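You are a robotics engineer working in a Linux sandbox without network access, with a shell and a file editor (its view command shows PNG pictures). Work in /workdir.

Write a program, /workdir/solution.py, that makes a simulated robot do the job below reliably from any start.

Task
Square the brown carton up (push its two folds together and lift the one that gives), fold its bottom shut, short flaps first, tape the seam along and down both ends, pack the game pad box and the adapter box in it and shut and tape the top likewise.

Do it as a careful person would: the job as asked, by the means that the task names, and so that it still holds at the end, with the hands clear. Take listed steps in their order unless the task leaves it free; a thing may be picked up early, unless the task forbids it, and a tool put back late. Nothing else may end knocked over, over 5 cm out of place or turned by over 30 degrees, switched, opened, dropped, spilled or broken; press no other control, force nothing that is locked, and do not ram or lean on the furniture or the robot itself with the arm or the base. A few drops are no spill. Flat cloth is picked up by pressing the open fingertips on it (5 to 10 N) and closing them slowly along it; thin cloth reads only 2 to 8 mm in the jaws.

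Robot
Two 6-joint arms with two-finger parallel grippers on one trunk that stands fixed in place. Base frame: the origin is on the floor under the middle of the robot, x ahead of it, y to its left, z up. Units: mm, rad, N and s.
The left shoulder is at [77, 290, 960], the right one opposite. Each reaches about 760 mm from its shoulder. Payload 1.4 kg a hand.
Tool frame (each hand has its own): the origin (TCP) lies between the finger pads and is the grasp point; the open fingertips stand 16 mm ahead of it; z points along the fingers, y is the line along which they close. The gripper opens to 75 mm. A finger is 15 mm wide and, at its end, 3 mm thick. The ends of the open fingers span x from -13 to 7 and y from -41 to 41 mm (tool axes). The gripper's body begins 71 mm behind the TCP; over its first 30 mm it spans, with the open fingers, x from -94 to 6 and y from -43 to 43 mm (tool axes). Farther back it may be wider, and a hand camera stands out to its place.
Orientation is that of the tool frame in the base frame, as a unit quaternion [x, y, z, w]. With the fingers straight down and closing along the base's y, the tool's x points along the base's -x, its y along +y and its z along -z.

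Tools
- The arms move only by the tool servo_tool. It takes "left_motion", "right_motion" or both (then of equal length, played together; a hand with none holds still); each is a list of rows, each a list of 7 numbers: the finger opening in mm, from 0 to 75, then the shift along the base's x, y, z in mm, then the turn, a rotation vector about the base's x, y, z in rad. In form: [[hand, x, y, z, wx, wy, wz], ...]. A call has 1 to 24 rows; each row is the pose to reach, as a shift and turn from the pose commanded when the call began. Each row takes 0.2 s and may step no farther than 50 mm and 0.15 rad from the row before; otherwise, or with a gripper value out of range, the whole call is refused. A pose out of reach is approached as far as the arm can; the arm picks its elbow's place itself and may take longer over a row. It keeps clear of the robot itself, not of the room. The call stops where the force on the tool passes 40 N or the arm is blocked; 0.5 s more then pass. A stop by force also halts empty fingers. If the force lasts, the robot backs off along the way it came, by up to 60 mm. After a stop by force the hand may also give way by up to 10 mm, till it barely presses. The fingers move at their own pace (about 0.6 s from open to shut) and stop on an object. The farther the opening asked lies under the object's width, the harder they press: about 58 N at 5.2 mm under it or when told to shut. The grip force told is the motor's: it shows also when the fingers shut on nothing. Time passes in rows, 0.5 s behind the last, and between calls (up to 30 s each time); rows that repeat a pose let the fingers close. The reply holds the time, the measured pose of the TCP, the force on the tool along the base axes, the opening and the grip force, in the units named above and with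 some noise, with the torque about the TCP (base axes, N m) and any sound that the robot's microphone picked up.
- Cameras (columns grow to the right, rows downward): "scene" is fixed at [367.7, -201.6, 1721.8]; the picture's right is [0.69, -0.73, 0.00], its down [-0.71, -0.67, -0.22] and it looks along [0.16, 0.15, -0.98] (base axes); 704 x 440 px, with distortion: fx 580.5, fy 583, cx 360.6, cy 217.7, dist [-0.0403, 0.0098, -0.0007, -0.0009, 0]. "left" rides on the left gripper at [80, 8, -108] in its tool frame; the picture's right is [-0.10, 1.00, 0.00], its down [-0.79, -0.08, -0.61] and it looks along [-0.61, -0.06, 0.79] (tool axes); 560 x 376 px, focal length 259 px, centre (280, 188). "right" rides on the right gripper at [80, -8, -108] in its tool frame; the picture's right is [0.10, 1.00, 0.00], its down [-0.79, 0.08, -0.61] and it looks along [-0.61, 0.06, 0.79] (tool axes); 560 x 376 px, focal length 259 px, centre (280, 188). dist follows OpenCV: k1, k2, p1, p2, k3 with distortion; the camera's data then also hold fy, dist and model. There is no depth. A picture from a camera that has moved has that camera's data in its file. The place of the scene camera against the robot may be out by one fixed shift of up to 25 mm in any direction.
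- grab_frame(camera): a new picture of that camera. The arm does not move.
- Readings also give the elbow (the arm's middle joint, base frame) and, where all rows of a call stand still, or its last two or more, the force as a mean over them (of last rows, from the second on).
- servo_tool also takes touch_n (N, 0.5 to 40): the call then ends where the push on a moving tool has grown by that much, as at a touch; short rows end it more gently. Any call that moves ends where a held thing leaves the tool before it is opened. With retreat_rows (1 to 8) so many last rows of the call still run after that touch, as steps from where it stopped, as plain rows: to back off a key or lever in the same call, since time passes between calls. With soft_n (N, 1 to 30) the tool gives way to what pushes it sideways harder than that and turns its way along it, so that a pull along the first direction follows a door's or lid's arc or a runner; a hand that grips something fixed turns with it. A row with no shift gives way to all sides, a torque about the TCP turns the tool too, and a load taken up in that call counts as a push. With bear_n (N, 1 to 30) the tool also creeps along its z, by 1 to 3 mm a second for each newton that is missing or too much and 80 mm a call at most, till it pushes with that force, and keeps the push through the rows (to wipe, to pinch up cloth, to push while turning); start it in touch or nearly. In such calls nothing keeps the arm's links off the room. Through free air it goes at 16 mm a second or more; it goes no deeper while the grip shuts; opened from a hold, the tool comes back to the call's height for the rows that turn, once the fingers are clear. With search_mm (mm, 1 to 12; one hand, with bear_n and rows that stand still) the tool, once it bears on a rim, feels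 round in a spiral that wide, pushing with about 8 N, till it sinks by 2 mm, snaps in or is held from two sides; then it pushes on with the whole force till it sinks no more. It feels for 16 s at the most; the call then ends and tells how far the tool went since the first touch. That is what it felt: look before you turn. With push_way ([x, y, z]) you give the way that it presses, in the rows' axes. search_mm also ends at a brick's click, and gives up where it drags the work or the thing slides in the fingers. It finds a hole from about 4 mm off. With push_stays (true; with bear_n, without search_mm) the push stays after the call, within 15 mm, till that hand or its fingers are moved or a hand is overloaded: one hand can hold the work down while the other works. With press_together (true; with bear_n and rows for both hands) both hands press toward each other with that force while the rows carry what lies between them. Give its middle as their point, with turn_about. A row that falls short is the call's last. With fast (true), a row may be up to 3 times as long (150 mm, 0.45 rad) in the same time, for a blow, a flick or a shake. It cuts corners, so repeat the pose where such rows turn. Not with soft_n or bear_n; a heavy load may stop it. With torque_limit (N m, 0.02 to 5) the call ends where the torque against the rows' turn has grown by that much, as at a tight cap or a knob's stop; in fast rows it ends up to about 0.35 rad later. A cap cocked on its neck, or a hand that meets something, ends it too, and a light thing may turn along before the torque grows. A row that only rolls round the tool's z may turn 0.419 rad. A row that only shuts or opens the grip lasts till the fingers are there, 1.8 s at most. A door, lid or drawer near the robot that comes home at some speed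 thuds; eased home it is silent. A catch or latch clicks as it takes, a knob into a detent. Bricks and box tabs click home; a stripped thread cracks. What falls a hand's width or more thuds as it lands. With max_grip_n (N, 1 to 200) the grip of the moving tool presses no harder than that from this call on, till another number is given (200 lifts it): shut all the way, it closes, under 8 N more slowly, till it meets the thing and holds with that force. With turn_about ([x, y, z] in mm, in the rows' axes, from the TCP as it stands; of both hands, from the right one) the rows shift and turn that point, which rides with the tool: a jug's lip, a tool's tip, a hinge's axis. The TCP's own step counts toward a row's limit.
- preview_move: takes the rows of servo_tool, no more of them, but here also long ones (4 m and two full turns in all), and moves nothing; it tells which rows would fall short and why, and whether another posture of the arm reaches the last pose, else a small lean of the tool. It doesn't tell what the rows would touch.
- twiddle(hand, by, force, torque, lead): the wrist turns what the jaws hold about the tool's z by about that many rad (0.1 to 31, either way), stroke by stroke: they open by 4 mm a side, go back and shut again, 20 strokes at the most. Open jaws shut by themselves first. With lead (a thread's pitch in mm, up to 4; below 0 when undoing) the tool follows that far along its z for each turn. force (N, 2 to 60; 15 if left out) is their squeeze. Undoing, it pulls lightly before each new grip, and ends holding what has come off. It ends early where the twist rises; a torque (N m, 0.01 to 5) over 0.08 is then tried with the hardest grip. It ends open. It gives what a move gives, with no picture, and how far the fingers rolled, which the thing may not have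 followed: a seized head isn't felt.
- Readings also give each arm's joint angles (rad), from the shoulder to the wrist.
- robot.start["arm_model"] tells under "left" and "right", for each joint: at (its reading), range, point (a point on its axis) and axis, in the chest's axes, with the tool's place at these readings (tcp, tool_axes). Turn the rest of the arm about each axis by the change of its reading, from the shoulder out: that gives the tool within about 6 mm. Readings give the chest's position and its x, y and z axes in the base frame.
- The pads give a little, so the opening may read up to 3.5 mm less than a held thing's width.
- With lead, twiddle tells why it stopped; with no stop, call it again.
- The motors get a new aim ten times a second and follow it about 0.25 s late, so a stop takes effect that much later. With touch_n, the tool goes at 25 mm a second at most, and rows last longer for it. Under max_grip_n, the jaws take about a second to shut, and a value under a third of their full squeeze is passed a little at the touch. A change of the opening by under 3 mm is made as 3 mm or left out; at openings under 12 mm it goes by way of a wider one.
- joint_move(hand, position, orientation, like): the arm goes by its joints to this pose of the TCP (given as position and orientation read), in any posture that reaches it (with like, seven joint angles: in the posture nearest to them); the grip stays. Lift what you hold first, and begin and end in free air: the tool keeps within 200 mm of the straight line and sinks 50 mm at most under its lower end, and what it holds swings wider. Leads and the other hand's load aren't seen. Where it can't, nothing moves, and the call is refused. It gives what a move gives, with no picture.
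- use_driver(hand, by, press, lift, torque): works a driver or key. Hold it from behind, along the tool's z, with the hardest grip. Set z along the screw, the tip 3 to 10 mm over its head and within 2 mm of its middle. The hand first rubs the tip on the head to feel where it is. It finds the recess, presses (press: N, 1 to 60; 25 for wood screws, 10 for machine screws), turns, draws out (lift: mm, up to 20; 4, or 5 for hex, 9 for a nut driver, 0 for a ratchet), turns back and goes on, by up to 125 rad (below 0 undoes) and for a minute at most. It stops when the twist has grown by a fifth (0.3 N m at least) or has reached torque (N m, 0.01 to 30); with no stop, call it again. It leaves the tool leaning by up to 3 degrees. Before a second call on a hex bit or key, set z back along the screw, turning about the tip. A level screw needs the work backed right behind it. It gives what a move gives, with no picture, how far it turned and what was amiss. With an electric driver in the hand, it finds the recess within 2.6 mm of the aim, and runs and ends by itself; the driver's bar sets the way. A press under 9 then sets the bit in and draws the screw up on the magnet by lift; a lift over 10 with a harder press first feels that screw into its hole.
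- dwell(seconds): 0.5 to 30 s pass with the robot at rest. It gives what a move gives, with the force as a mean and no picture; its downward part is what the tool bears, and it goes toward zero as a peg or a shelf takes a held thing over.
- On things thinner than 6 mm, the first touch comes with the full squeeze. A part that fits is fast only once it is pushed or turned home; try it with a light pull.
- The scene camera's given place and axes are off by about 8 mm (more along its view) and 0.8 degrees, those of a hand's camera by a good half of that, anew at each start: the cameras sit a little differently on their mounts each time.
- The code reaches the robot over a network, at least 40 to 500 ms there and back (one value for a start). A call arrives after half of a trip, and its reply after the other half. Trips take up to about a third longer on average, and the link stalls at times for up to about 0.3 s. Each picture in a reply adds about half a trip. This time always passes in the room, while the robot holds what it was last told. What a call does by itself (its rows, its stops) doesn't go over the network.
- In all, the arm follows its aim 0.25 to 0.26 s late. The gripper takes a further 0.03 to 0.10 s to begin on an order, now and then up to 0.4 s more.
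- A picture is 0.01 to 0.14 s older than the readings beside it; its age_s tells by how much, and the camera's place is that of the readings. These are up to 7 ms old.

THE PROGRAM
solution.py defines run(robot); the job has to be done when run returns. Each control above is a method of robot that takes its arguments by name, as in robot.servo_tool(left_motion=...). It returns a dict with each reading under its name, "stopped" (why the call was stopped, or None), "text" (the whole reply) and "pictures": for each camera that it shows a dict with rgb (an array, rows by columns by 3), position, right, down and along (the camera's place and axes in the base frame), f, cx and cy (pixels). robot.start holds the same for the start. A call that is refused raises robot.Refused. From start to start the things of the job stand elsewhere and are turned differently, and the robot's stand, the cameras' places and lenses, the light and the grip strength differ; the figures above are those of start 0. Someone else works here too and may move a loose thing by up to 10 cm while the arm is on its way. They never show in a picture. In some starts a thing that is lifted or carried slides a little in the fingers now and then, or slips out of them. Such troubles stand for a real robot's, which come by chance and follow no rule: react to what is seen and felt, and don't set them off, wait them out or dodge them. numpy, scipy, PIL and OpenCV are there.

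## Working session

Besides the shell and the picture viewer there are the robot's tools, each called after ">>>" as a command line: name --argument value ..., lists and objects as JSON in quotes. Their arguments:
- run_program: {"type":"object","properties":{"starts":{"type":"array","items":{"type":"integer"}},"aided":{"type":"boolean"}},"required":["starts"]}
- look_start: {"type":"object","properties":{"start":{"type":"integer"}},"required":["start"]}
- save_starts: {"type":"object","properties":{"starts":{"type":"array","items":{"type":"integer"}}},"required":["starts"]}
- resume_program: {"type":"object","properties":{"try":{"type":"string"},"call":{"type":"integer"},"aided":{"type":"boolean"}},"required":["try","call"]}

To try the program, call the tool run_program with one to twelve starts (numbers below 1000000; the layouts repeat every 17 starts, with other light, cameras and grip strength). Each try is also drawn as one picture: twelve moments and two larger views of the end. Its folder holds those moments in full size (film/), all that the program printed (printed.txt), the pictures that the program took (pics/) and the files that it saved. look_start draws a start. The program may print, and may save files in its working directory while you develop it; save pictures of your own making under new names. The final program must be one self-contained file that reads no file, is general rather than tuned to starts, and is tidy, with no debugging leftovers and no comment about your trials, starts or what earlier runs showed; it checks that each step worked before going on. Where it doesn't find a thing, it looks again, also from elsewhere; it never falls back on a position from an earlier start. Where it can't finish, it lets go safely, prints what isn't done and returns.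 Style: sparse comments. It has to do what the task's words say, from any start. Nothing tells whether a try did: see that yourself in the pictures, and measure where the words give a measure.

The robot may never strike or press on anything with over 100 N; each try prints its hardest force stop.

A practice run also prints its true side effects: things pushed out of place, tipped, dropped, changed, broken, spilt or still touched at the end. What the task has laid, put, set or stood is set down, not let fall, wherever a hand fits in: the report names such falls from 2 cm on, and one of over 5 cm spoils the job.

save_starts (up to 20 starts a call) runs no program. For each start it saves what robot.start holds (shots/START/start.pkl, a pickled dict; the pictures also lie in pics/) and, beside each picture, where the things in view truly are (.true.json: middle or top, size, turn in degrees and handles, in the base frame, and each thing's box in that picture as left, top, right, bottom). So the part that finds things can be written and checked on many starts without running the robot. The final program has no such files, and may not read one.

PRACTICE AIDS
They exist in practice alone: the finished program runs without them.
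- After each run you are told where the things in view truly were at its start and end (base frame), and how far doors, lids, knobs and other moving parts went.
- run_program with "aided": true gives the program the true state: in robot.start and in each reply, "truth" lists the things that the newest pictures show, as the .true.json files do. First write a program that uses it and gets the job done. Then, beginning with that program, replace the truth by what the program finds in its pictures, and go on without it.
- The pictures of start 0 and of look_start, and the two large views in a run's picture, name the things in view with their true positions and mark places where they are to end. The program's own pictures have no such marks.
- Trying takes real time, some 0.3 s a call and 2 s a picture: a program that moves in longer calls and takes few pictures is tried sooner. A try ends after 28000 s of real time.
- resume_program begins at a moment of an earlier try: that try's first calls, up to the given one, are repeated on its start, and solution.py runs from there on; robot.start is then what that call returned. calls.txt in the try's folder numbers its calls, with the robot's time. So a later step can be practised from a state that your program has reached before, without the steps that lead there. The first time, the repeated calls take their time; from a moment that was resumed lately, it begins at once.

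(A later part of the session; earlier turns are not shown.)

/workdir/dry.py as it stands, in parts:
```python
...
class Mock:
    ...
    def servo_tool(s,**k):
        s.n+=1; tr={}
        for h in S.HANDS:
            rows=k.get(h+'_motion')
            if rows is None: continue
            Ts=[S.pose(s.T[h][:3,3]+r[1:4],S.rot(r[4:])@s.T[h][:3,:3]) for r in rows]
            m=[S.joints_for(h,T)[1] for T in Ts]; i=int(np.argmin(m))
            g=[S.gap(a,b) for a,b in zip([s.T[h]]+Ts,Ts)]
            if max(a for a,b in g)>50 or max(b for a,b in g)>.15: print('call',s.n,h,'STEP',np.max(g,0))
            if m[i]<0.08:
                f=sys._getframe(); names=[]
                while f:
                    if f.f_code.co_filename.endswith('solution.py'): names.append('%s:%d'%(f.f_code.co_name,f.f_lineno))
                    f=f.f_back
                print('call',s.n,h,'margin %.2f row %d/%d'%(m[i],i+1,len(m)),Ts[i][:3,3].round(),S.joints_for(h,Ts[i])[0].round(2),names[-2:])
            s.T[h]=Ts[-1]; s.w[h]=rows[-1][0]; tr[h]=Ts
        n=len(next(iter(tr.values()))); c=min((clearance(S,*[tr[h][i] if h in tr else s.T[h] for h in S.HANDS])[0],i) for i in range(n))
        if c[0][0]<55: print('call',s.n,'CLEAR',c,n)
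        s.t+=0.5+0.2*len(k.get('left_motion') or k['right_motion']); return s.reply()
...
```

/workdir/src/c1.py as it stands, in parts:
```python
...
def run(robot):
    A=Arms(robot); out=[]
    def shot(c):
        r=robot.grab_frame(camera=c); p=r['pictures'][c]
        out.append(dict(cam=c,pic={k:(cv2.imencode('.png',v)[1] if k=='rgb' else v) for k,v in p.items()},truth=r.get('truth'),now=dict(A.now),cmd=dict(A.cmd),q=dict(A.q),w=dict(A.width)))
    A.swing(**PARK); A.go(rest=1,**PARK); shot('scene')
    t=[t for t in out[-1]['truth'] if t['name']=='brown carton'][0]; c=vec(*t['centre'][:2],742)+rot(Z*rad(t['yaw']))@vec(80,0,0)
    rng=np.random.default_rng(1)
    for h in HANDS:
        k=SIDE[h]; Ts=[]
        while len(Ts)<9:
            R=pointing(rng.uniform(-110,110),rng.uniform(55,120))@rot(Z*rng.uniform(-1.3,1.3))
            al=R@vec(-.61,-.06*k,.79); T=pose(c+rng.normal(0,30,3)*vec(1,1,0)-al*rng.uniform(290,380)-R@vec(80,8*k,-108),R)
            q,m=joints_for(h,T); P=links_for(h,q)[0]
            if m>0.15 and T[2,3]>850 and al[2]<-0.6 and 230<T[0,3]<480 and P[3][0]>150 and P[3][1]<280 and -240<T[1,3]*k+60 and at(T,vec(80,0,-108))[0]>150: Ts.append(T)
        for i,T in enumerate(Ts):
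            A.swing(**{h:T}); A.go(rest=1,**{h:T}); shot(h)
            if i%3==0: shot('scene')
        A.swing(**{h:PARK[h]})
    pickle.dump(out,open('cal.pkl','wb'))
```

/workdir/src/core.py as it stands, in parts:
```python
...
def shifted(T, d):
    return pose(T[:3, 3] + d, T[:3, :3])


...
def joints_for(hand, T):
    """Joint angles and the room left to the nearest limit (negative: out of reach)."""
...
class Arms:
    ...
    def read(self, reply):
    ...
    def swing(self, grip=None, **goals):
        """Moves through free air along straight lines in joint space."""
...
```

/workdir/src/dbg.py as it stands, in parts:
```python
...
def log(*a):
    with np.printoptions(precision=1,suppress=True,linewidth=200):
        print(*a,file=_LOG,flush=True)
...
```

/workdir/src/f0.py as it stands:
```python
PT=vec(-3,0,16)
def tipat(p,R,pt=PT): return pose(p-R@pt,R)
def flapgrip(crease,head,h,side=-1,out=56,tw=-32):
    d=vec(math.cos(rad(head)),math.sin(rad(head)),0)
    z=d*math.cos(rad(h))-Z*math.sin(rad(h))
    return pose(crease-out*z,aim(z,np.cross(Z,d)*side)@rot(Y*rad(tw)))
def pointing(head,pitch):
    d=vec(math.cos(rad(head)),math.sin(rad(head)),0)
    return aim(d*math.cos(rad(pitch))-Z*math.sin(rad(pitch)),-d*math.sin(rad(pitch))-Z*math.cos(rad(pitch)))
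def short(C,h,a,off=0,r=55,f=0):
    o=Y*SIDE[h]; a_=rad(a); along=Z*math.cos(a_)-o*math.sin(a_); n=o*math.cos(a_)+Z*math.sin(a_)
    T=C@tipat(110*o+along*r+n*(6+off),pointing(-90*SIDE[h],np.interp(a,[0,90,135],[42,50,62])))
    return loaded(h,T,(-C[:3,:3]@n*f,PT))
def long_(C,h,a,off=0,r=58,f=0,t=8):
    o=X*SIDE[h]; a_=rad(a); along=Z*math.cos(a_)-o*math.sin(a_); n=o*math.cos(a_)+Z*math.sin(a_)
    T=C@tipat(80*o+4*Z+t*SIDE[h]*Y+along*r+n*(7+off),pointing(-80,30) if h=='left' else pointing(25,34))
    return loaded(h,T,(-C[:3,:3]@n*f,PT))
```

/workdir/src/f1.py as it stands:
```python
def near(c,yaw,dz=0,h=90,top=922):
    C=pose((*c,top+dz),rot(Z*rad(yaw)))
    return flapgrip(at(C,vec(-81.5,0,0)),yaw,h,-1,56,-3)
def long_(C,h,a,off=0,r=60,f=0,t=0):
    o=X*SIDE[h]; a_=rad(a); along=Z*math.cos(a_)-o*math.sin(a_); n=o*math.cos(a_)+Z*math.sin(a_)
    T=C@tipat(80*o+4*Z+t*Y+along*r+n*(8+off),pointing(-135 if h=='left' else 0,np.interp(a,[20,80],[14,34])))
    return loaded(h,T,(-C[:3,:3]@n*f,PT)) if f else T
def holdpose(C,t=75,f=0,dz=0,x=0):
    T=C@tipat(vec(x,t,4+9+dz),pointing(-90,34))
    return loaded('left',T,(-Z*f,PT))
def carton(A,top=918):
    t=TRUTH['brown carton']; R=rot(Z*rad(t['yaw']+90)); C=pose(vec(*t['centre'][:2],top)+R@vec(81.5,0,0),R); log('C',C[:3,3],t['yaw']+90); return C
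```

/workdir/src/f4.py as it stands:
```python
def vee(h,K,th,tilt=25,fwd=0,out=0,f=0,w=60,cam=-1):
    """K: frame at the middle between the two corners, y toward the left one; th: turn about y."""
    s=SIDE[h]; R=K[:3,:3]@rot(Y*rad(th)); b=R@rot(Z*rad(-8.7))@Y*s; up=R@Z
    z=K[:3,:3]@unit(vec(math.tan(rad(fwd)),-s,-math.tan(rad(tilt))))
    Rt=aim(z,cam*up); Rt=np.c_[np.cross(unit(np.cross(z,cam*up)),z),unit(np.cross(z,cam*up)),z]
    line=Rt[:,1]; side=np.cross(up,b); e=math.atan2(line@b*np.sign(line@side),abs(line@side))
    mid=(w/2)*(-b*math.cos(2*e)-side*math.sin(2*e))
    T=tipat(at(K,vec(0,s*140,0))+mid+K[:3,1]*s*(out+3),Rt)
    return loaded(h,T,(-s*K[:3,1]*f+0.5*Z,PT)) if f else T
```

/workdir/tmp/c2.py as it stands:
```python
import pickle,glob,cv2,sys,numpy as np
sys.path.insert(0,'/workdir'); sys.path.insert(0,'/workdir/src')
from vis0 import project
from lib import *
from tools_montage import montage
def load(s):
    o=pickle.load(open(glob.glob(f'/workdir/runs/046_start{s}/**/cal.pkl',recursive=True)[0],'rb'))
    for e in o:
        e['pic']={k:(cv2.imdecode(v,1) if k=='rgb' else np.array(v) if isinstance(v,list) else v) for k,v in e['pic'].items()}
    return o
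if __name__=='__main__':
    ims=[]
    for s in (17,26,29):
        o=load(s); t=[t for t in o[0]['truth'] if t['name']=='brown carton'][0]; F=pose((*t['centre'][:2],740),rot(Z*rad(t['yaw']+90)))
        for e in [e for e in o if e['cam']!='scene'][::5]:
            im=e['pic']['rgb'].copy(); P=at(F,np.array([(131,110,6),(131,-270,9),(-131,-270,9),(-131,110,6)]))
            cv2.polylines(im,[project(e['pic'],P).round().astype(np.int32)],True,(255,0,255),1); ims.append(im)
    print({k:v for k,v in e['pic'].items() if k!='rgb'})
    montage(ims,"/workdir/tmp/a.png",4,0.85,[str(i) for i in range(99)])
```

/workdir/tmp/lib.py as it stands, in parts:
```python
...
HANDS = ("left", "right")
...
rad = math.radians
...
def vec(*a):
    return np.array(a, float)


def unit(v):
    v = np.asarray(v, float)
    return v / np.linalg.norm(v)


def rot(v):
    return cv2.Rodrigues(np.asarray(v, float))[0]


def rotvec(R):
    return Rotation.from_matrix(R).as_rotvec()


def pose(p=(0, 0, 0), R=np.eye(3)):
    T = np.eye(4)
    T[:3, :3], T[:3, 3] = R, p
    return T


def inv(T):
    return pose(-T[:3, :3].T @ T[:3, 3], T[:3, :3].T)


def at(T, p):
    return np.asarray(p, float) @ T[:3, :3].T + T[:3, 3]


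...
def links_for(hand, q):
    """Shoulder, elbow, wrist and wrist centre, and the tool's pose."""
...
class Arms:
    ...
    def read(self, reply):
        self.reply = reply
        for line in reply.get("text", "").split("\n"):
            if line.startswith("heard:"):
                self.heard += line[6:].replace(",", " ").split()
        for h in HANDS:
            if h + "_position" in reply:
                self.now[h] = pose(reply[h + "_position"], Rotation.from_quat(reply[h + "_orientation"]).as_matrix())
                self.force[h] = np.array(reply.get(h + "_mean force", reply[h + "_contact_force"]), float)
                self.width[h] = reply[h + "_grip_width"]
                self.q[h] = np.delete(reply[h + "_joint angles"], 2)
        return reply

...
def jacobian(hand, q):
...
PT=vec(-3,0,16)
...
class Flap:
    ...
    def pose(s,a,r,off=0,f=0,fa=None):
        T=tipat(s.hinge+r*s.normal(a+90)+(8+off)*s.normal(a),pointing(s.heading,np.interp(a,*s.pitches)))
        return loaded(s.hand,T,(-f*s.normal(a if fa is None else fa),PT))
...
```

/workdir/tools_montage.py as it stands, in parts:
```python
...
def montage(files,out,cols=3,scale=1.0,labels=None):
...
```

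View /workdir/tmp/a.png

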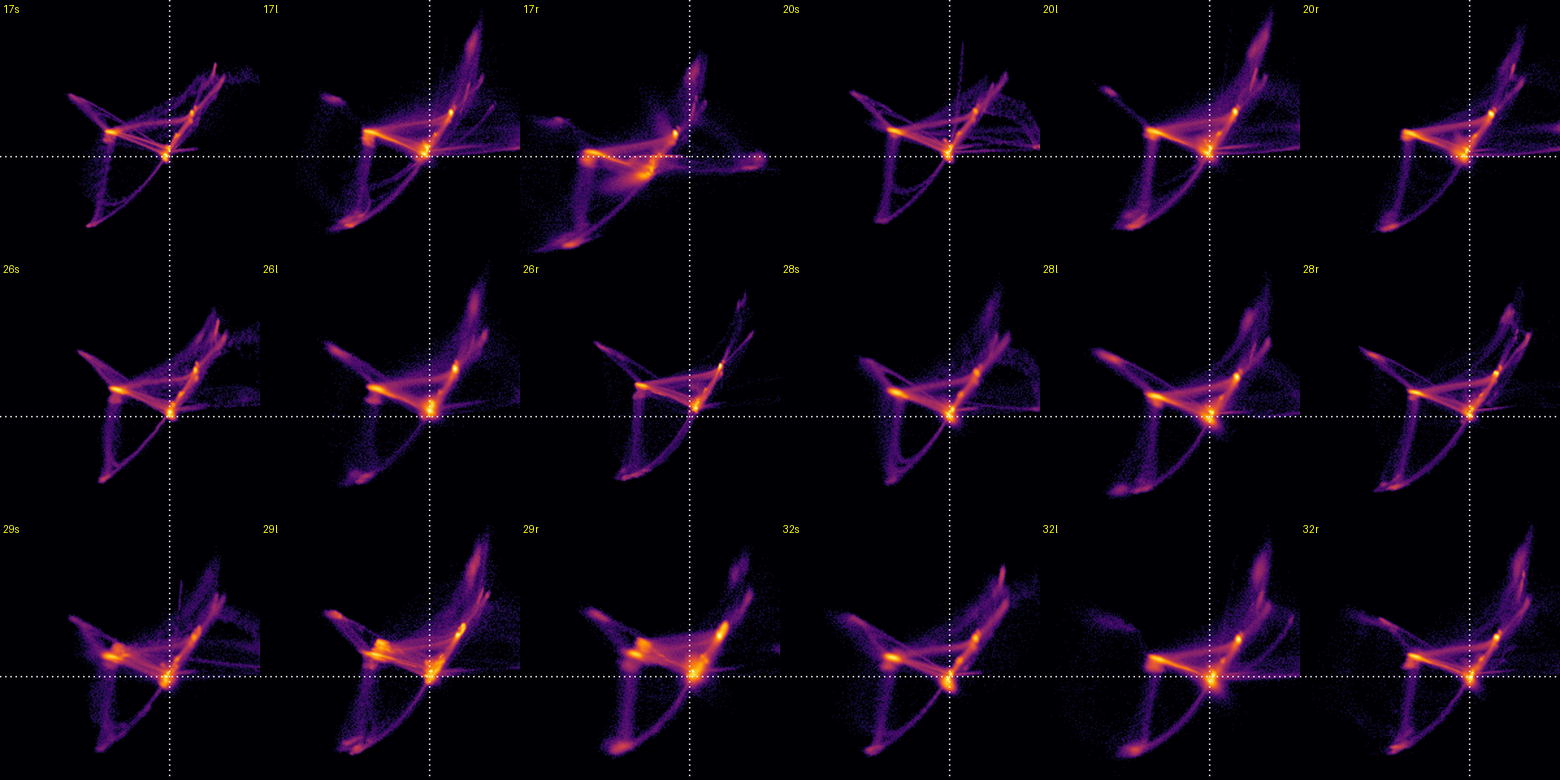

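```bash
cd /workdir; cat > src/see.py <<'E'


# ---------------------------------------------------------------- pictures

TABLE_Z = 740.0
GREY, TABLE, CARD, BLUE, GREEN, TAPE, RED = range(7)
TINTS = np.array([(0, -0.03), (-0.43, -0.2), (0.2, -0.35), (-0.55, 0.5), (-0.74, -0.46), (0.4, -0.8), (0.85, -0.05)],
                 np.float32)


def tints(rgb):
    """Log red and log blue over green, freed of the camera's colour cast."""
    logs = np.log(cv2.GaussianBlur(rgb.astype(np.float32), (0, 0), 0.7) + 4)
    tint = logs[..., [0, 2]] - logs[..., [1]]
    good = (rgb.max(2) < 245) & (rgb.max(2) > 25)
    count = np.histogram2d(*tint[good].T, 200, [[-1, 1], [-1, 1]])[0]
    count = np.log1p(cv2.GaussianBlur(count, (0, 0), 2.5))
    score = 0
    for kind, weight in ((GREY, 1), (TABLE, 1), (CARD, 0.7)):
        i, j = np.round(TINTS[kind] * 100).astype(int) + 65
        score = score + weight * count[i:i + 71, j:j + 71]
    cast = (np.array(np.unravel_index(score.argmax(), score.shape)) - 35) / 100
    return tint - cast.astype(np.float32)


class View:
    def __init__(self, picture):
        self.rgb = picture["rgb"]
        axes = np.c_[picture["right"], picture["down"], picture["along"]]
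        self.read = self.T = pose(picture["position"], Rotation.from_matrix(axes).as_matrix())
        self.f = vec(picture["f"], picture.get("fy", picture["f"]))
        self.centre = vec(picture["cx"], picture["cy"]) - 0.5
        self.dist = np.array(picture.get("dist", np.zeros(5)), float)
        self.tint = tints(self.rgb)
        self.kind = ((self.tint[:, :, None] - TINTS) ** 2).sum(-1).argmin(-1).astype(np.uint8)

    def project(self, points, T=None):
        T = self.T if T is None else T
        p = (np.asarray(points, float) - T[:3, 3]) @ T[:3, :3]
        x, y = np.moveaxis(np.clip(p[..., :2] / np.maximum(p[..., 2:], 1), -30, 30), -1, 0)
        k1, k2, p1, p2, k3 = self.dist
        r = np.minimum(x * x + y * y, 1)
        s = 1 + r * (k1 + r * (k2 + r * k3))
        return np.stack([x * s + 2 * p1 * x * y + p2 * (r + 2 * x * x),
                         y * s + p1 * (r + 2 * y * y) + 2 * p2 * x * y], -1) * self.f + self.centre

    def floor(self, pixels, z):
        """The points at height z that these pixels show."""
        K = np.array([[self.f[0], 0, self.centre[0]], [0, self.f[1], self.centre[1]], [0, 0, 1]])
        rays = cv2.undistortPoints(np.asarray(pixels, float).reshape(-1, 1, 2), K, self.dist)[:, 0]
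        rays = np.c_[rays, np.ones(len(rays))] @ self.T[:3, :3].T
        return self.T[:3, 3] + rays * (z - self.T[2, 3]) / np.minimum(rays[:, 2:], -1e-3)

    def sample(self, image, pixels, outside=0, smooth=False):
        p = np.asarray(pixels, np.float32)
        return cv2.remap(image, p[..., 0], p[..., 1], cv2.INTER_LINEAR if smooth else cv2.INTER_NEAREST,
                         borderMode=cv2.BORDER_CONSTANT, borderValue=outside)

    def cover(self, solids, T=None):
        mask = np.zeros(self.kind.shape, np.uint8)
        for corners in self.project(solids, T):
            cv2.fillConvexPoly(mask, cv2.convexHull(np.round(corners * 16).astype(np.int32)), 1, shift=4)
        return mask


# ---------------------------------------------------------------- shapes

CORNERS = np.array([(i, j, k) for i in (0, 1) for j in (0, 1) for k in (0, 1)], float)
EDGES = np.array([(a, b) for a in range(8) for b in range(a) if a ^ b in (1, 2, 4)])


def block(origin, *sides):
    return origin + CORNERS @ np.array(sides, float)


def carton_panels(square=90.0, up=(0, 0, 0, 0), down=(0, 0, 0, 0)):
    """Walls and flaps about the tube's middle; flap angles in the order -x, -y, +x, +y."""
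    c, s = 80 * math.cos(rad(square)), 80 * math.sin(rad(square))
    folds = [vec(-s, 110 + c, 0), vec(-s, c - 110, 0), vec(s, -110 - c, 0), vec(s, 110 - c, 0)]
    panels = []
    for k in range(4):
        a, b, half = folds[k], folds[(k + 1) % 4], (51, 47)[k % 2]
        e = unit(b - a)
        n, over = np.cross(e, Z), 3 * (k % 2) * e
        panels.append(block(a - over - half * Z, b - a + 2 * over, 3 * n, 2 * half * Z))
        for end, angle in ((Z, rad(up[k])), (-Z, rad(down[k]))):
            face = n * math.cos(angle) + end * math.sin(angle)
            panels.append(block(a + 3 * e + 1.5 * (n - face) + half * end, b - a - 6 * e, 3 * face,
                                80 * (end * math.cos(angle) - n * math.sin(angle))))
    return np.array(panels)


# ---------------------------------------------------------------- fitting

def outline(view, solids, T, kinds, reach, spacing=5.0):
    """Pairs points on the solids' outline with the nearest place where their colour meets the table's."""
    pixels = view.project(solids, T)
    ends = pixels[:, EDGES].reshape(-1, 2, 2)
    length = np.minimum(np.linalg.norm(ends[:, 1] - ends[:, 0], axis=1), 1500)
    count = (length // spacing).astype(int)
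    edge = np.repeat(np.arange(len(ends)), count)
    if not len(edge):
        return None
    t = np.concatenate([(np.arange(n) + 0.5) / n for n in count if n])
    corner = (edge // len(EDGES) * 8)[:, None] + EDGES[edge % len(EDGES)]
    p = view.project(between(solids, corner, t), T)
    normal = (ends[edge, 1] - ends[edge, 0])[:, ::-1] * (1, -1)
    normal /= np.linalg.norm(normal, axis=1, keepdims=True)
    normal *= np.sign(((p - pixels.mean(1)[edge // len(EDGES)]) * normal).sum(1) + 1e-6)[:, None]
    mask = view.cover(solids, T)
    free = view.sample(mask, p[:, None] + vec(1.3, 4, 8)[:, None] * normal[:, None], 1).max(1) == 0
    if not free.any():
        return None
    corner, t, p, normal = corner[free], t[free], p[free], normal[free]
    steps = np.arange(-reach - 4, reach + 4.1, 0.5)
    line = p[:, None] + steps[:, None] * normal[:, None]
    kind = view.sample(view.kind, line, 255)
    way = TINTS[TABLE] - TINTS[kinds[0]]
    level = (view.sample(view.tint, line, smooth=True) - TINTS[kinds[0]]) @ way / (way @ way) - 0.5
    inside, table = np.isin(kind, kinds), kind == TABLE
    n = len(steps) - 17
    hit = ((level[:, 8:8 + n] < 0) & (level[:, 9:9 + n] >= 0) & inside[:, 3:3 + n] & inside[:, :n]
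           & table[:, 14:14 + n] & table[:, 17:17 + n])
    found = hit.any(1)
    i = np.where(hit, abs(steps[8:8 + n]), 1e9).argmin(1)[found] + 8
    a, b = level[found, i], level[found, i + 1]
    seen = p[found] + (steps[i] + 0.5 * a / (a - b))[:, None] * normal[found]
    return corner[found], t[found], normal[found], seen


def between(solids, corner, t):
    points = solids.reshape(-1, 3)
    return points[corner[:, 0]] * (1 - t[:, None]) + points[corner[:, 1]] * t[:, None]


def fit(model, guess, spread, reaches=(14, 7, 3, 2)):
    """Fits the numbers that model() turns into (view, camera pose, solids, colours) items. Returns them, their
    uncertainty and each item's count of matching outline points."""
    guess, spread = np.array(guess, float), np.array(spread, float)
    u, unsure = np.zeros(len(guess)), np.ones(len(guess))
    for reach in reaches:
        pairs = [outline(view, solids, T, kinds, reach) for view, T, solids, kinds in model(guess + u * spread)]

        def misses(u):
            return [((view.project(between(solids, *pair[:2]), T) - pair[3]) * pair[2]).sum(1) if pair else np.zeros(0)
                    for (view, T, solids, _), pair in zip(model(guess + u * spread), pairs)]

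        for _ in range(3):
            r = np.concatenate(misses(u))
            J = np.array([np.concatenate(misses(u + d)) - r for d in 1e-3 * np.eye(len(u))]).T / 1e-3
            weight = 0.2 / (1 + (r / max(0.25 * reach, 0.8)) ** 2)
            H = J.T * weight @ J + np.eye(len(u))
            u = u - np.linalg.solve(H, J.T @ (weight * r) + u)
            unsure = np.sqrt(np.diag(np.linalg.inv(H)))
    return guess + u * spread, unsure * spread, [int((abs(r) < 1.5).sum()) for r in misses(u)]


def nudged(T, d):
    """T moved by d: three shifts and three turns, in its own axes."""
    return T @ pose(d[:3], rot(d[3:]))
E
cat > mklib.sh <<'E'
cat src/core.py src/see.py src/gun0.py src/f0.py src/f1.py src/f2.py src/f4.py > tmp/lib.py
E
sh mklib.sh; cd tmp; cat > c4.py <<'E'
from c2 import *
import time
np.set_printoptions(precision=1,suppress=True,linewidth=200)
def flat(x,y,yaw,th=2.):
    F=pose((x,y,743),rot(Z*rad(yaw+90))@np.c_[Z,Y,-X])@pose((80*math.sin(rad(th)),-80*math.cos(rad(th)),0))
    return at(F,carton_panels(th))
def draw(v,solids,T,kinds=(CARD,)):
    im=v.rgb.copy(); m=v.cover(solids,T); cs,_=cv2.findContours(m,cv2.RETR_LIST,cv2.CHAIN_APPROX_NONE); cv2.drawContours(im,cs,-1,(255,0,255),1)
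    o=outline(v,solids,T,kinds,3)
    if o:
        for p in o[3]: cv2.circle(im,tuple(p.round().astype(int)),1,(255,255,0),-1)
    return im
def data(s):
    o=load(s); t=[t for t in o[0]['truth'] if t['name']=='brown carton'][0]
    for e in o: e['v']=View(e['pic'])
    return o,(*t['centre'][:2],t['yaw'])
if __name__=='__main__':
  ims=[]
  for s in (17,26):
    o,c=data(s); S=flat(*c)
    for e in o:
        v=e['v']
        if e['cam']=='scene' and e is not o[0]: continue
        t0=time.time(); x,u,n=fit(lambda d:[(v,nudged(v.read,d),S,(CARD,))],np.zeros(6),[10]*3+[.06]*3,(45,30,14,7,3,2))
        T=nudged(v.read,x); h=e['cam']
        if h!='scene':
            E=T@inv(v.read); tip=at(e['now'][h],PT); print(s,h,n,'tip err',at(E,tip)-tip,'rot(tool)',np.degrees(rotvec(E[:3,:3]))@e['now'][h][:3,:3],'unsure',u[:3],np.degrees(u[3:]),'q',np.degrees(e['q'][h]).round().astype(int))
        else: print(s,h,n,x[:3],np.degrees(x[3:]),u[:3],round(time.time()-t0,2))
        ims.append(draw(v,S,T))
  montage(ims[::3][:12],'a.png',4,0.7,[str(i) for i in range(99)])
E
python3 c4.py
```

```text
17 scene [306] [5.1 3.  7.8] [ 0.2 -1.1  0.5] [7.9 8.3 1.6] 0.03
17 left [169] tip err [ 0.3 -1.  -9.5] rot(tool) [-0.8  0.6  2.4] unsure [6.1 2.5 0.8] [0.4 0.8 0.3] q [49 53 45 68 73 72]
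17 left [224] tip err [ 0.1 -0.8 -9.4] rot(tool) [-0.9  0.5  2.6] unsure [2.7 2.  0.6] [0.3 0.4 0.2] q [46 57 45 63 78 83]
17 left [164] tip err [ 0.4  0.7 -9.6] rot(tool) [-0.7  0.9  2.3] unsure [3.9 1.8 1.1] [0.3 0.5 0.2] q [50 53 48 72 87 53]
17 left [205] tip err [ -0.1   1.4 -10.3] rot(tool) [0.8 0.8 2.9] unsure [3.5 2.2 0.8] [0.3 0.5 0.4] q [ 45  45  61  60  96 -24]
17 left [154] tip err [ 0.7 -0.5 -9.7] rot(tool) [-0.9  0.3  2.4] unsure [4.9 2.3 0.9] [0.3 0.6 0.2] q [50 36 78 42 76 78]
17 left [143] tip err [  1.1   1.7 -10.9] rot(tool) [-0.8  1.4  2.6] unsure [3.6 2.3 1.1] [0.3 0.5 0.2] q [ 62  49  56  65 103  44]
17 left [124] tip err [-1.5 -2.6 -9. ] rot(tool) [-1.3  1.   2.2] unsure [5.8 1.9 1.5] [0.3 0.7 0.2] q [59 36 75 55 90 53]
17 left [212] tip err [ 0.4  0.2 -7.9] rot(tool) [0.4 1.2 2.6] unsure [2.5 4.9 2.3] [0.6 0.5 0.4] q [45 45 55 75 88  2]
17 left [202] tip err [ 0.1  1.5 -8.1] rot(tool) [0.3 0.8 2.4] unsure [1.1 3.  1. ] [0.5 0.2 0.2] q [37 50 56 66 78  3]
17 right [162] tip err [-1.5  9.6  2.1] rot(tool) [-3.8 -1.4  2. ] unsure [2.3 2.3 0.6] [0.4 0.3 0.2] q [ 31  25  96  54 100  59]
17 right [176] tip err [0.6 2.9 6.2] rot(tool) [-2.8 -3.7  0.1] unsure [2.8 1.2 0.8] [0.2 0.4 0.2] q [  8   3 131  29  77  31]
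17 right [240] tip err [ 2.2  1.9 -2.2] rot(tool) [-2.8 -3.6  0.4] unsure [2.6 1.3 0.4] [0.2 0.3 0.2] q [10 39 78 69 77 30]
17 right [176] tip err [ 1.7  4.8 -0.9] rot(tool) [-3.3 -3.2  0.8] unsure [5.1 2.1 0.7] [0.3 0.7 0.2] q [20 29 91 63 84 36]
17 right [175] tip err [ 1.5  8.7 -1.2] rot(tool) [-1.1 -4.7  1.4] unsure [3.6 2.  0.7] [0.3 0.5 0.2] q [20 21 98 63 91  6]
17 right [213] tip err [1.6 6.8 2.8] rot(tool) [-3.4  0.5  1.5] unsure [2.1 4.3 1.2] [0.6 0.4 0.4] q [28 41 75 65 91 80]
17 right [207] tip err [2.5 3.1 1.5] rot(tool) [-2.9 -1.4 -0.2] unsure [2.3 2.7 0.4] [0.4 0.3 0.2] q [ 7 42 74 68 65 50]
17 right [195] tip err [-1.5 10.9  2.9] rot(tool) [-3.8 -0.   1.7] unsure [1.5 3.7 1.5] [0.5 0.2 0.2] q [34 25 93 59 95 77]
17 right [217] tip err [1.4 9.  2.4] rot(tool) [-3.5 -1.   1.4] unsure [1.6 2.1 0.4] [0.4 0.2 0.1] q [23 36 81 63 92 60]
26 scene [285] [ 3.2 -1.1 12.6] [ 0.8 -0.9 -0.3] [8.2 8.6 1.5] 0.03
26 left [148] tip err [ 2.3 -2.1  1. ] rot(tool) [-0.1 -1.  -4.8] unsure [4.1 2.3 1.1] [0.3 0.5 0.3] q [63 44 60 71 92 74]
26 left [122] tip err [-5.4  2.7  0. ] rot(tool) [ 0.8  0.6 -5. ] unsure [4.6 4.3 3.1] [0.6 0.7 0.6] q [ 54  52  51  73  90 -65]
26 left [181] tip err [ 4.6 -3.4  1.2] rot(tool) [-0.3 -1.2 -4.8] unsure [2.1 2.5 0.9] [0.4 0.3 0.1] q [52 41 74 60 82 80]
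26 left [109] tip err [6.2 0.4 1.6] rot(tool) [-0.1 -1.1 -4.7] unsure [3.9 7.6 3.6] [1.  0.5 0.3] q [53 26 92 48 75 77]
26 left [161] tip err [ 4.1 -2.8  1.6] rot(tool) [-0.1 -1.4 -4.7] unsure [2.5 5.2 2.1] [0.7 0.5 0.2] q [50 29 94 42 78 86]
26 left [153] tip err [ 1.4 -1.9  1.1] rot(tool) [-0.1 -1.2 -4.8] unsure [3.7 1.4 0.8] [0.2 0.5 0.2] q [54 25 93 53 87 58]
26 left [149] tip err [ 3.1 -3.1  0.7] rot(tool) [-0.1 -1.1 -5. ] unsure [3.1 1.6 0.7] [0.3 0.4 0.2] q [56 37 81 63 90 67]
26 left [153] tip err [ 4.3 -1.4  1.2] rot(tool) [-0.  -1.  -4.6] unsure [3.8 3.4 1. ] [0.5 0.5 0.2] q [52 40 69 65 75 74]
26 left [171] tip err [-3.9 -4.2  6. ] rot(tool) [-0.   0.6 -5. ] unsure [2.4 6.  1.6] [0.8 0.5 0.5] q [48 41 71 65 88 -3]
26 right [186] tip err [ 0.6  2.9 -1.5] rot(tool) [1.4 0.5 2.1] unsure [6.5 7.  1.2] [0.9 1.  0.9] q [ 20  23  91  66  89 -91]
26 right [156] tip err [ 2.5  2.5 -0.3] rot(tool) [-2.2 -0.4  0.8] unsure [5.1 4.6 1.3] [0.7 0.7 0.3] q [ 38  16 106  51  79  74]
26 right [163] tip err [ 3.9  2.8 -5.3] rot(tool) [ 1.2 -1.7  1.5] unsure [5.8 2.7 1.3] [0.4 0.8 0.4] q [ 19  13 100  68  95 -56]
26 right [149] tip err [ 3.2  0.8 -1.6] rot(tool) [-0.6 -1.6  0.4] unsure [2.8 2.6 1.4] [0.4 0.4 0.2] q [ 25  14 111  55  67  17]
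26 right [140] tip err [-2.2  6.8  5.5] rot(tool) [1.6 0.4 2.3] unsure [4.5 6.5 2.2] [0.8 0.7 0.5] q [ 21  29  87  67  94 -67]
26 right [133] tip err [ 3.6  2.1 -6.2] rot(tool) [ 0.5 -2.2  1.7] unsure [5.9 2.8 0.5] [0.5 0.9 0.5] q [ 28  31  88  68 100 -36]
26 right [167] tip err [ 3.8  2.8 -4. ] rot(tool) [ 0.7 -1.8  1.2] unsure [5.4 2.2 0.5] [0.3 0.8 0.6] q [ 19  21 104  55  91 -42]
26 right [129] tip err [ 0.2  2.5 -2.9] rot(tool) [ 2.1 -0.9  1.6] unsure [4.3 6.7 2.9] [0.9 0.6 0.5] q [ 21  26  97  59  91 -69]
26 right [105] tip err [ 2.9  1.4 -2.9] rot(tool) [ 2.2 -0.4  0.9] unsure [3.4 4.6 1.7] [0.6 0.5 0.4] q [  7   5 125  38  79 -94]
```

View /workdir/tmp/a.png

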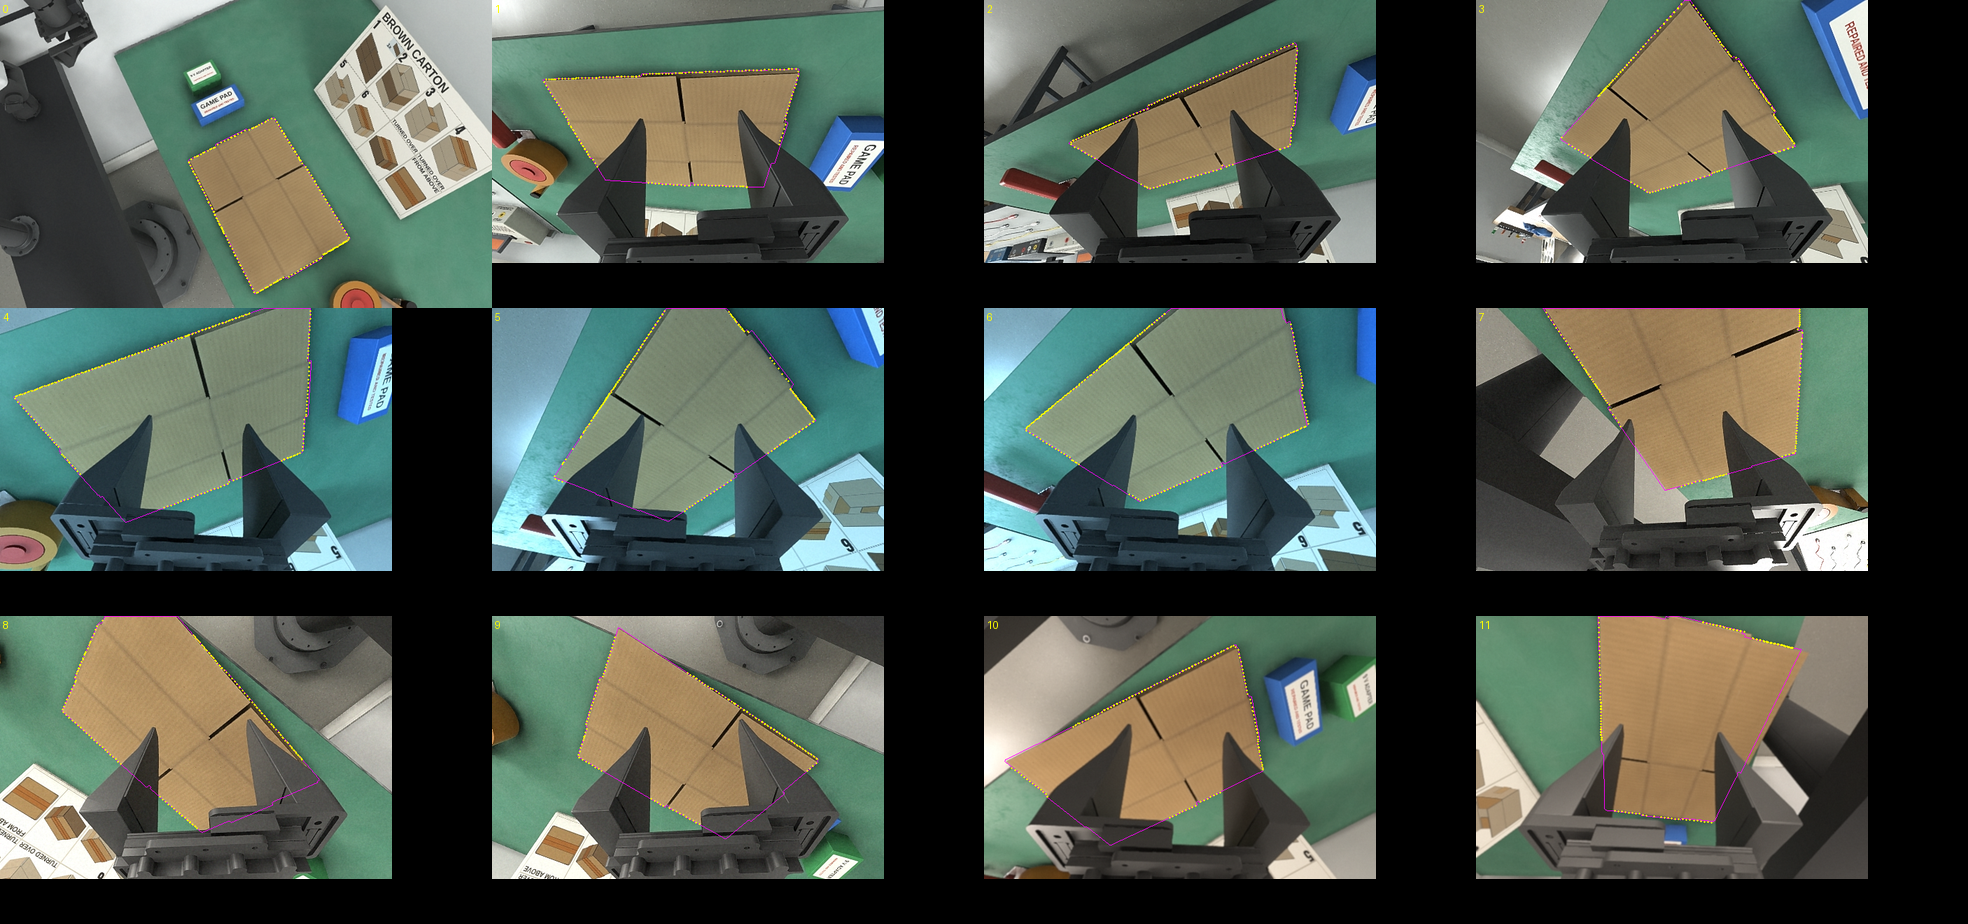

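```bash
cd /workdir/tmp; cat > c5.py <<'E'
from c4 import *
def cam(e,h,dq,m):
    q=e['q'][h]; E=links_for(h,q+dq)[1]@inv(links_for(h,q)[1])
    return nudged(E@e['v'].read,m),E
for s in (17,20,26,28,29,32):
    o,c=data(s); S=flat(*c)
    for h in HANDS:
        es=[e for e in o if e['cam']==h]
        mod=lambda p:[(e['v'],cam(e,h,p[:6],p[6:])[0],S,(CARD,)) for e in es]
        x,u,n=fit(mod,np.zeros(12),[.04]*6+[3]*3+[.006]*3,(45,30,14,7,3,2))
        res=[]
        for e in es:
            T,E=cam(e,h,x[:6],x[6:]); v=e['v']
            d,uu,nn=fit(lambda d:[(v,nudged(T,d),S,(CARD,))],np.zeros(6),[3]*3+[.015]*3,(7,3,2))
            tip=at(e['now'][h],PT); res.append(np.r_[at(nudged(T,d)@inv(T),tip)-tip,np.degrees(d[3:]),nn[0]])
        res=np.array(res)
        print(s,h,'dq',np.degrees(x[:6]),'+-',np.degrees(u[:6]),'mount',x[6:9],np.degrees(x[9:]),'rms',np.sqrt((res[:,:6]**2).mean(0)),'inl %.2f'%(sum(n)/res[:,6].sum()))
E
python3 c5.py
```

```text
17 left dq [-0.5  1.1  0.2 -0.4 -0.8 -3. ] +- [0.1 0.2 0.3 0.2 0.1 0.3] mount [-1.6  1.  -0.6] [ 0.2 -0.1  0.1] rms [0.6 0.6 1.1 0.2 0.2 0.1] inl 0.96
17 right dq [ 0.4 -0.3  1.7 -4.3 -1.2  1.6] +- [0.1 0.2 0.3 0.2 0.1 0.3] mount [-4.1  0.6 -8.5] [-0.6  0.   0.2] rms [1.1 1.5 1.2 0.7 0.2 0.2] inl 0.80
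20 left dq [ 0.3  0.9 -0.1  1.1  2.4 -1.7] +- [0.1 0.2 0.3 0.2 0.1 0.3] mount [-0.3  7.9 -3.2] [0.4 0.6 0.5] rms [0.6 0.5 0.9 0.1 0.2 0.1] inl 0.92
20 right dq [-0.4  0.5  0.5 -0.1 -0.2 -0.9] +- [0.1 0.2 0.2 0.2 0.1 0.3] mount [-6.7  3.3 -0.9] [0.3 0.2 0.3] rms [0.5 1.7 1.2 0.3 0.2 0.2] inl 0.89
26 left dq [0.  0.5 0.  0.1 0.7 4.9] +- [0.1 0.2 0.3 0.2 0.1 0.4] mount [-3.4  0.8 -3.8] [-0.8 -0.2 -0.2] rms [0.5 0.6 0.5 0.1 0.1 0.1] inl 0.93
26 right dq [-0.1 -0.6  1.1 -2.3 -0.3  1.3] +- [0.1 0.3 0.4 0.3 0.1 0.4] mount [ 2.1 -1.6  1.5] [-0.3 -0.2 -0.2] rms [0.8 0.6 0.8 0.2 0.1 0.3] inl 0.92
28 left dq [-1.4 -0.3  1.5  1.8 -0.2 -2.2] +- [0.1 0.2 0.3 0.2 0.1 0.3] mount [2.5 3.6 9. ] [ 0.3 -0.1 -0.1] rms [0.7 1.5 0.9 0.3 0.2 0.1] inl 0.80
28 right dq [-0.4 -0.   0.9 -0.4  0.2 -3.4] +- [0.1 0.2 0.2 0.1 0.1 0.3] mount [ 2.3  4.6 -1.8] [ 0.5  0.1 -0.1] rms [0.6 1.5 0.9 0.2 0.1 0.1] inl 0.94
29 left dq [ 0.8  0.2 -0.  -0.5  1.9  1.7] +- [0.1 0.2 0.3 0.2 0.1 0.3] mount [-0.4 -5.8 -8.7] [-0.9 -0.7 -0.6] rms [0.6 0.6 1.  0.1 0.1 0.2] inl 0.91
29 right dq [ 0.5  0.1  1.8 -5.6 -1.2 -0.3] +- [0.1 0.2 0.3 0.3 0.1 0.3] mount [-2.6  1.6  4.6] [-0.4  0.3  0.3] rms [2.6 0.9 2.9 0.4 0.3 0.2] inl 0.72
32 left dq [-0.   0.3  0.9 -3.  -2.5 -0.5] +- [0.1 0.2 0.4 0.2 0.1 0.3] mount [-1.2  0.1 -6.8] [-0.6  0.2  0.2] rms [1.3 1.  0.8 0.2 0.2 0.3] inl 0.80
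32 right dq [-0.9  0.5  1.4 -1.9 -1.3  0.4] +- [0.1 0.2 0.2 0.2 0.1 0.3] mount [  3.2   9.3 -11. ] [-0.5 -0.3 -0.3] rms [0.4 1.2 0.5 0.2 0.1 0.1] inl 0.92
```

```bash
cd /workdir/tmp; cat > c6.py <<'E'
from c4 import *
from c5cam import *
for s in (17,29,32,28):
    o,c=data(s); S=flat(*c)
    for h in HANDS:
        es=[e for e in o if e['cam']==h]
        mod=lambda p:[(e['v'],cam(e,h,p[:6],p[6:])[0],S,(CARD,)) for e in es]
        x,u,n=fit(mod,np.zeros(12),[.04]*6+[5]*3+[.008]*3,(45,30,14,7,3,2))
        # free per-view deviations of each joint
        mod=lambda p:[(e['v'],cam(e,h,p[:6]+p[12+6*i:18+6*i],p[6:12])[0],S,(CARD,)) for i,e in enumerate(es)]
        y,u,n2=fit(mod,np.r_[x,np.zeros(6*len(es))],[.04]*6+[5]*3+[.008]*3+[.003,.003,.004,.012,.012,.012]*len(es),(7,3,2))
        print(s,h,np.degrees(y[:6]),y[6:9],sum(n),sum(n2))
        for i,e in enumerate(es):
            q=e['q'][h]; J=jacobian(h,q); arm=e['now'][h][:3,:3]@vec(-30,0,-100)/1000; f=-8*Z; tau=J.T@np.r_[f,np.cross(arm,f)]
            prev=es[i-1]['q'][h]
            print('   dev',np.degrees(y[12+6*i:18+6*i]),'tau',(tau*10)[3:],'move',np.sign(q-prev).astype(int) if i else '')
E
sed -n '1,4p' c5.py > c5cam.py; python3 c6.py | head -64
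```

```text
17 left [-0.3  0.9  0.2 -0.3 -0.4 -2.8] [-2.1 -1.   1.4] 1511 1564
   dev [ 0. -0. -0. -0. -0. -0.] tau [ 2.1  2.5 -0.3] move 
   dev [ 0.  -0.1 -0.   0.  -0.1 -0.1] tau [ 2.6  2.1 -0.3] move [-1  1 -1 -1  1  1]
   dev [-0.   0.   0.   0.   0.1  0.2] tau [ 0.9  1.2 -0.2] move [ 1 -1  1  1  1 -1]
   dev [ 0.   0.  -0.   0.  -0.1 -0.1] tau [ 1.7 -1.   0.2] move [-1 -1  1 -1  1 -1]
   dev [ 0.   0.   0.  -0.   0.2 -0. ] tau [ 4.1  2.1 -0.5] move [ 1 -1  1 -1 -1  1]
   dev [-0.1  0.1  0.1  0.1 -0.   0.1] tau [ 1.  -0.4  0. ] move [ 1  1 -1  1  1 -1]
   dev [0.1 0.1 0.1 0.  0.  0. ] tau [ 1.9  0.9 -0.2] move [-1 -1  1 -1 -1  1]
   dev [ 0.   0.  -0.  -0.1 -0.1  0. ] tau [-0.2  0.2 -0. ] move [-1  1 -1  1 -1 -1]
   dev [-0.  -0.1 -0.1 -0.   0.   0. ] tau [ 0.5  1.2 -0.2] move [-1  1  1 -1 -1  1]
17 right [ 0.3 -1.3  3.8 -6.  -1.1  1.5] [-1.6  1.7 -9.5] 1439 1759
   dev [-0.  -0.  -0.  -0.  -0.1  0.2] tau [0.5 0.  0. ] move 
   dev [-0.  -0.1 -0.3 -0.4  0.3 -0.3] tau [ 2.4  1.7 -0.4] move [-1 -1  1 -1 -1 -1]
   dev [0.  0.  0.1 0.1 0.2 0.1] tau [-2.   1.7 -0.2] move [ 1  1 -1  1 -1 -1]
   dev [ 0.   0.   0.1 -0.3  0.1  0. ] tau [-1.6  1.2 -0.1] move [ 1 -1  1 -1  1  1]
   dev [ 0.1 -0.1 -0.  -0.1  0.   0.1] tau [-1.3 -0.   0. ] move [-1 -1  1 -1  1 -1]
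   dev [-0.1  0.1  0.1  0.3  0.1  0. ] tau [-0.4  1.   0. ] move [ 1  1 -1  1 -1  1]
   dev [ 0.1  0.1  0.1  0.1 -0.1 -0.2] tau [-1.5  3.  -0.2] move [-1  1 -1  1 -1 -1]
   dev [ 0.  -0.   0.   0.  -0.3  0.1] tau [ 0.3  0.6 -0. ] move [ 1 -1  1 -1  1  1]
   dev [-0.   0.   0.   0.2 -0.2  0. ] tau [-0.6  0.8  0. ] move [-1  1 -1  1 -1 -1]
29 left [ 0.9 -0.2  1.  -1.4  2.   1.9] [-1.9 -4.7 -9.9] 1515 1626
   dev [-0.   0.   0.   0.1 -0.2  0. ] tau [ 0.7  0.9 -0.1] move 
   dev [ 0.   0.1  0.1 -0.1  0.1 -0. ] tau [ 0.3 -1.1  0.1] move [-1  1 -1  1 -1 -1]
   dev [ 0.  -0.1 -0.1  0.1 -0.1 -0. ] tau [ 0.6  1.8 -0.1] move [-1 -1  1 -1 -1  1]
   dev [-0.  -0.  -0.   0.   0.2  0.1] tau [ 2.2  2.4 -0.3] move [ 1 -1  1 -1 -1 -1]
   dev [ 0.   0.2  0.2 -0.2  0.  -0.3] tau [ 0.8 -0.9  0.1] move [-1  1 -1  1  1 -1]
   dev [-0.  -0.  -0.  -0.1  0.1 -0. ] tau [ 2.6  2.1 -0.3] move [ 1 -1  1 -1 -1  1]
   dev [-0.  -0.1 -0.   0.1  0.   0.2] tau [ 1.   1.2 -0.2] move [ 1 -1  1  1  1 -1]
   dev [-0.  -0.  -0.   0.  -0.1  0.2] tau [-0.5  1.   0. ] move [ 1  1 -1  1  1  1]
   dev [ 0.  -0.  -0.1  0.1 -0.  -0.1] tau [ 0.8  2.4 -0.2] move [-1  1 -1  1 -1  1]
29 right [ 1.4 -2.1  4.8 -7.7 -0.1  0.6] [1.2 2.1 6.3] 1141 1620
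   dev [ 0.1 -0.   0.   0.4 -0.3 -0.1] tau [-0.3  0.9  0. ] move 
   dev [ 0.1  0.1  0.2 -0.  -0.2  0.2] tau [ 0.1 -1.1  0. ] move [-1 -1 -1  1 -1 -1]
   dev [ 0.  -0.1 -0.1  0.  -0.  -0.1] tau [ 1.   2.  -0.2] move [ 1 -1  1 -1 -1  1]
   dev [-0.  -0.1 -0.1  0.3 -0.1  0. ] tau [-0.8 -1.4  0. ] move [-1 -1 -1  1  1 -1]
   dev [-0.  -0.  -0.1 -0.6  0.2 -0.2] tau [-0.9  2.5 -0.4] move [ 1  1  1 -1 -1  1]
   dev [-0.   0.1  0.1  0.1 -0.1 -0.1] tau [-1.3 -1.4 -0. ] move [-1  1 -1  1  1 -1]
   dev [ 0.   0.1  0.1 -0.3 -0.   0.2] tau [-2.4 -1.5  0.1] move [1 1 0 1 1 1]
   dev [-0.  -0.1 -0.1 -0.   0.4 -0.1] tau [-0.9 -0.7  0. ] move [-1 -1  1 -1 -1 -1]
   dev [-0.  -0.   0.  -0.1  0.2  0.2] tau [-0.8 -1.1 -0. ] move [ 1  1 -1  1  1 -1]
32 left [ 0.1 -0.7  2.9 -4.4 -2.2 -0.3] [-1.2  1.4 -7.1] 1204 1522
   dev [ 0.1  0.   0.  -0.1 -0.1  0.1] tau [ 2.4  2.4 -0.3] move 
   dev [ 0.1  0.   0.  -0.  -0.1  0. ] tau [ 2.8  2.  -0.3] move [-1  1  1 -1  1  1]
   dev [-0.  -0.   0.   0.1  0.   0.2] tau [ 1.1  1.2 -0.2] move [ 1 -1  1  1  1 -1]
   dev [ 0.1 -0.  -0.1 -0.1  0.1 -0.3] tau [ 1.6 -1.   0.2] move [-1 -1  1 -1  1 -1]
   dev [-0.   0.   0.   0.1  0.   0.3] tau [ 1.5 -1.2  0.2] move [-1  1 -1  1 -1 -1]
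   dev [-0.   0.1 -0.  -0.4  0.1 -0. ] tau [ 4.4  2.  -0.5] move [ 1 -1  1 -1 -1  1]
   dev [-0.   0.   0.   0.  -0.2  0.2] tau [-1.   0.   0.1] move [ 1  1 -1  1  1 -1]
   dev [ 0.   0.1  0.1 -0.1  0.1 -0.2] tau [ 0.7 -0.7  0.1] move [-1  1  0 -1 -1 -1]
   dev [-0.1 -0.1 -0.1  0.4  0.2 -0.2] tau [ 3.3  2.7 -0.5] move [ 1  1  1 -1 -1  1]
32 right [-0.4  0.4  1.3 -1.9 -0.9  0.8] [  1.5   7.7 -10.7] 1602 1702
   dev [ 0.  -0.1 -0.  -0.1  0.   0. ] tau [-2.3  1.7 -0.1] move 
   dev [-0.   0.   0.  -0.   0.2  0.1] tau [ 0.1  1.5 -0. ] move [ 1  1 -1 -1  1  1]
   dev [-0.  -0.  -0.   0.1  0.1 -0.1] tau [-3.7 -0.4 -0.1] move [-1  1 -1  1  1 -1]
   dev [ 0.   0.   0.   0.1 -0.1 -0.1] tau [-0.6 -0.  -0. ] move [-1 -1  1 -1 -1  1]
   dev [ 0.   0.1  0.1 -0.1  0.  -0.1] tau [ 0.4  2.8 -0.2] move [-1 -1  1  1 -1  1]
   dev [-0.1 -0.  -0.   0.3  0.2  0.1] tau [-0.2 -0.2 -0. ] move [ 1  1  1 -1  1 -1]
   dev [ 0.1  0.   0.   0.1 -0.2  0.1] tau [-0.8 -0.8  0. ] move [-1  1 -1  1  1 -1]
   dev [-0.  -0.  -0.  -0.   0.1  0.2] tau [-1.3  0.6 -0.1] move [ 1 -1  1  1 -1  1]
   dev [ 0.   0.  -0.  -0.3 -0.2 -0.2] tau [-2.9  2.4 -0.2] move [-1  1 -1  1 -1  1]
28 left [-1.6  0.6 -0.4  3.2 -0.5 -2.2] [-0.5  0.6  8.9] 1281 1549
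   dev [-0.  -0.  -0.   0.3  0.  -0.1] tau [ 2.4  2.4 -0.3] move 
   dev [ 0.  -0.  -0.1  0.1 -0.3 -0.1] tau [ 2.7  2.1 -0.3] move [-1  1 -1 -1  1  1]
   dev [ 0.   0.   0.  -0.   0.1  0.1] tau [ 1.   1.2 -0.2] move [ 1 -1 -1  1  1 -1]
```

```bash
cd /workdir; python3 - <<'E'
s=open('src/c1.py').read()
a=s.index("        while len(Ts)<9"); b=s.index("        for i,T in enumerate(Ts)")
s=s[:a]+'''        cand=[]
        while len(cand)<300:
            R=pointing(rng.uniform(-130,130),rng.uniform(20,115))@rot(Z*rng.uniform(-2.2,2.2))
            al=R@unit(vec(-.33,rng.uniform(-.25,.25),.94)); T=pose(c+rng.normal(0,20,3)*vec(1,1,0)-al*rng.uniform(280,400)-R@vec(80,8*k,-108),R)
            q,m=joints_for(h,T); P=links_for(h,q)[0]
            if m>0.15 and T[2,3]>850 and al[2]<-0.5 and 200<T[0,3]<470 and 150<P[3][0]<500 and P[3][1]<280 and -200<P[3][1]*k and -200<T[1,3]*k and at(T,vec(80,0,-108))[0]>150: cand.append((q,T))
        pick=[cand[0]]
        while len(pick)<18: pick.append(max(cand,key=lambda u:min(np.linalg.norm((u[0]-v[0])*vec(1.5,1.5,1.5,1,1,.5)) for v in pick)))
        Ts=[T for q,T in sorted(pick,key=lambda u:u[0][5])]
'''+s[b:]
s=s.replace("A.swing(**{h:T}); A.go","A.swing(**{h:shifted(T,Z*0)}); A.go").replace("            if i%3==0: shot('scene')\n","")
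open('src/c1.py','w').write(s)
E
./mk.sh src/core.py src/dbg.py src/gun0.py src/f0.py src/c1.py; cat >> dry.py <<'E'
E
python3 - <<'E'
s=open('/workdir/dry.py').read()
s=s.replace("            s.T[h]=Ts[-1];","            low=min(min(S.at(T,S.vec(*p))[2] for p in ((-3,0,16),(-94,43,-71),(-94,-43,-71),(105,0,-108),(-86,0,-160))) for T in Ts)\n            if low<float(os.environ.get('LOW',748)): print('call',s.n,h,'LOW',round(low))\n            s.T[h]=Ts[-1];")
open('/workdir/dry.py','w').write(s)
E
LOW=800 CEN=[440,-85,742] YAW=-90 python3 dry.py;  LOW=800 CEN=[410,-13,742] YAW=-101 python3 dry.py; LOW=800 CEN=[490,-85,742] YAW=-90 python3 dry.py
```

```text
dry run done: 76 calls, t=123
dry run done: 76 calls, t=120
call 55 right LOW 792
call 57 right LOW 745
call 66 right LOW 763
dry run done: 79 calls, t=136
```

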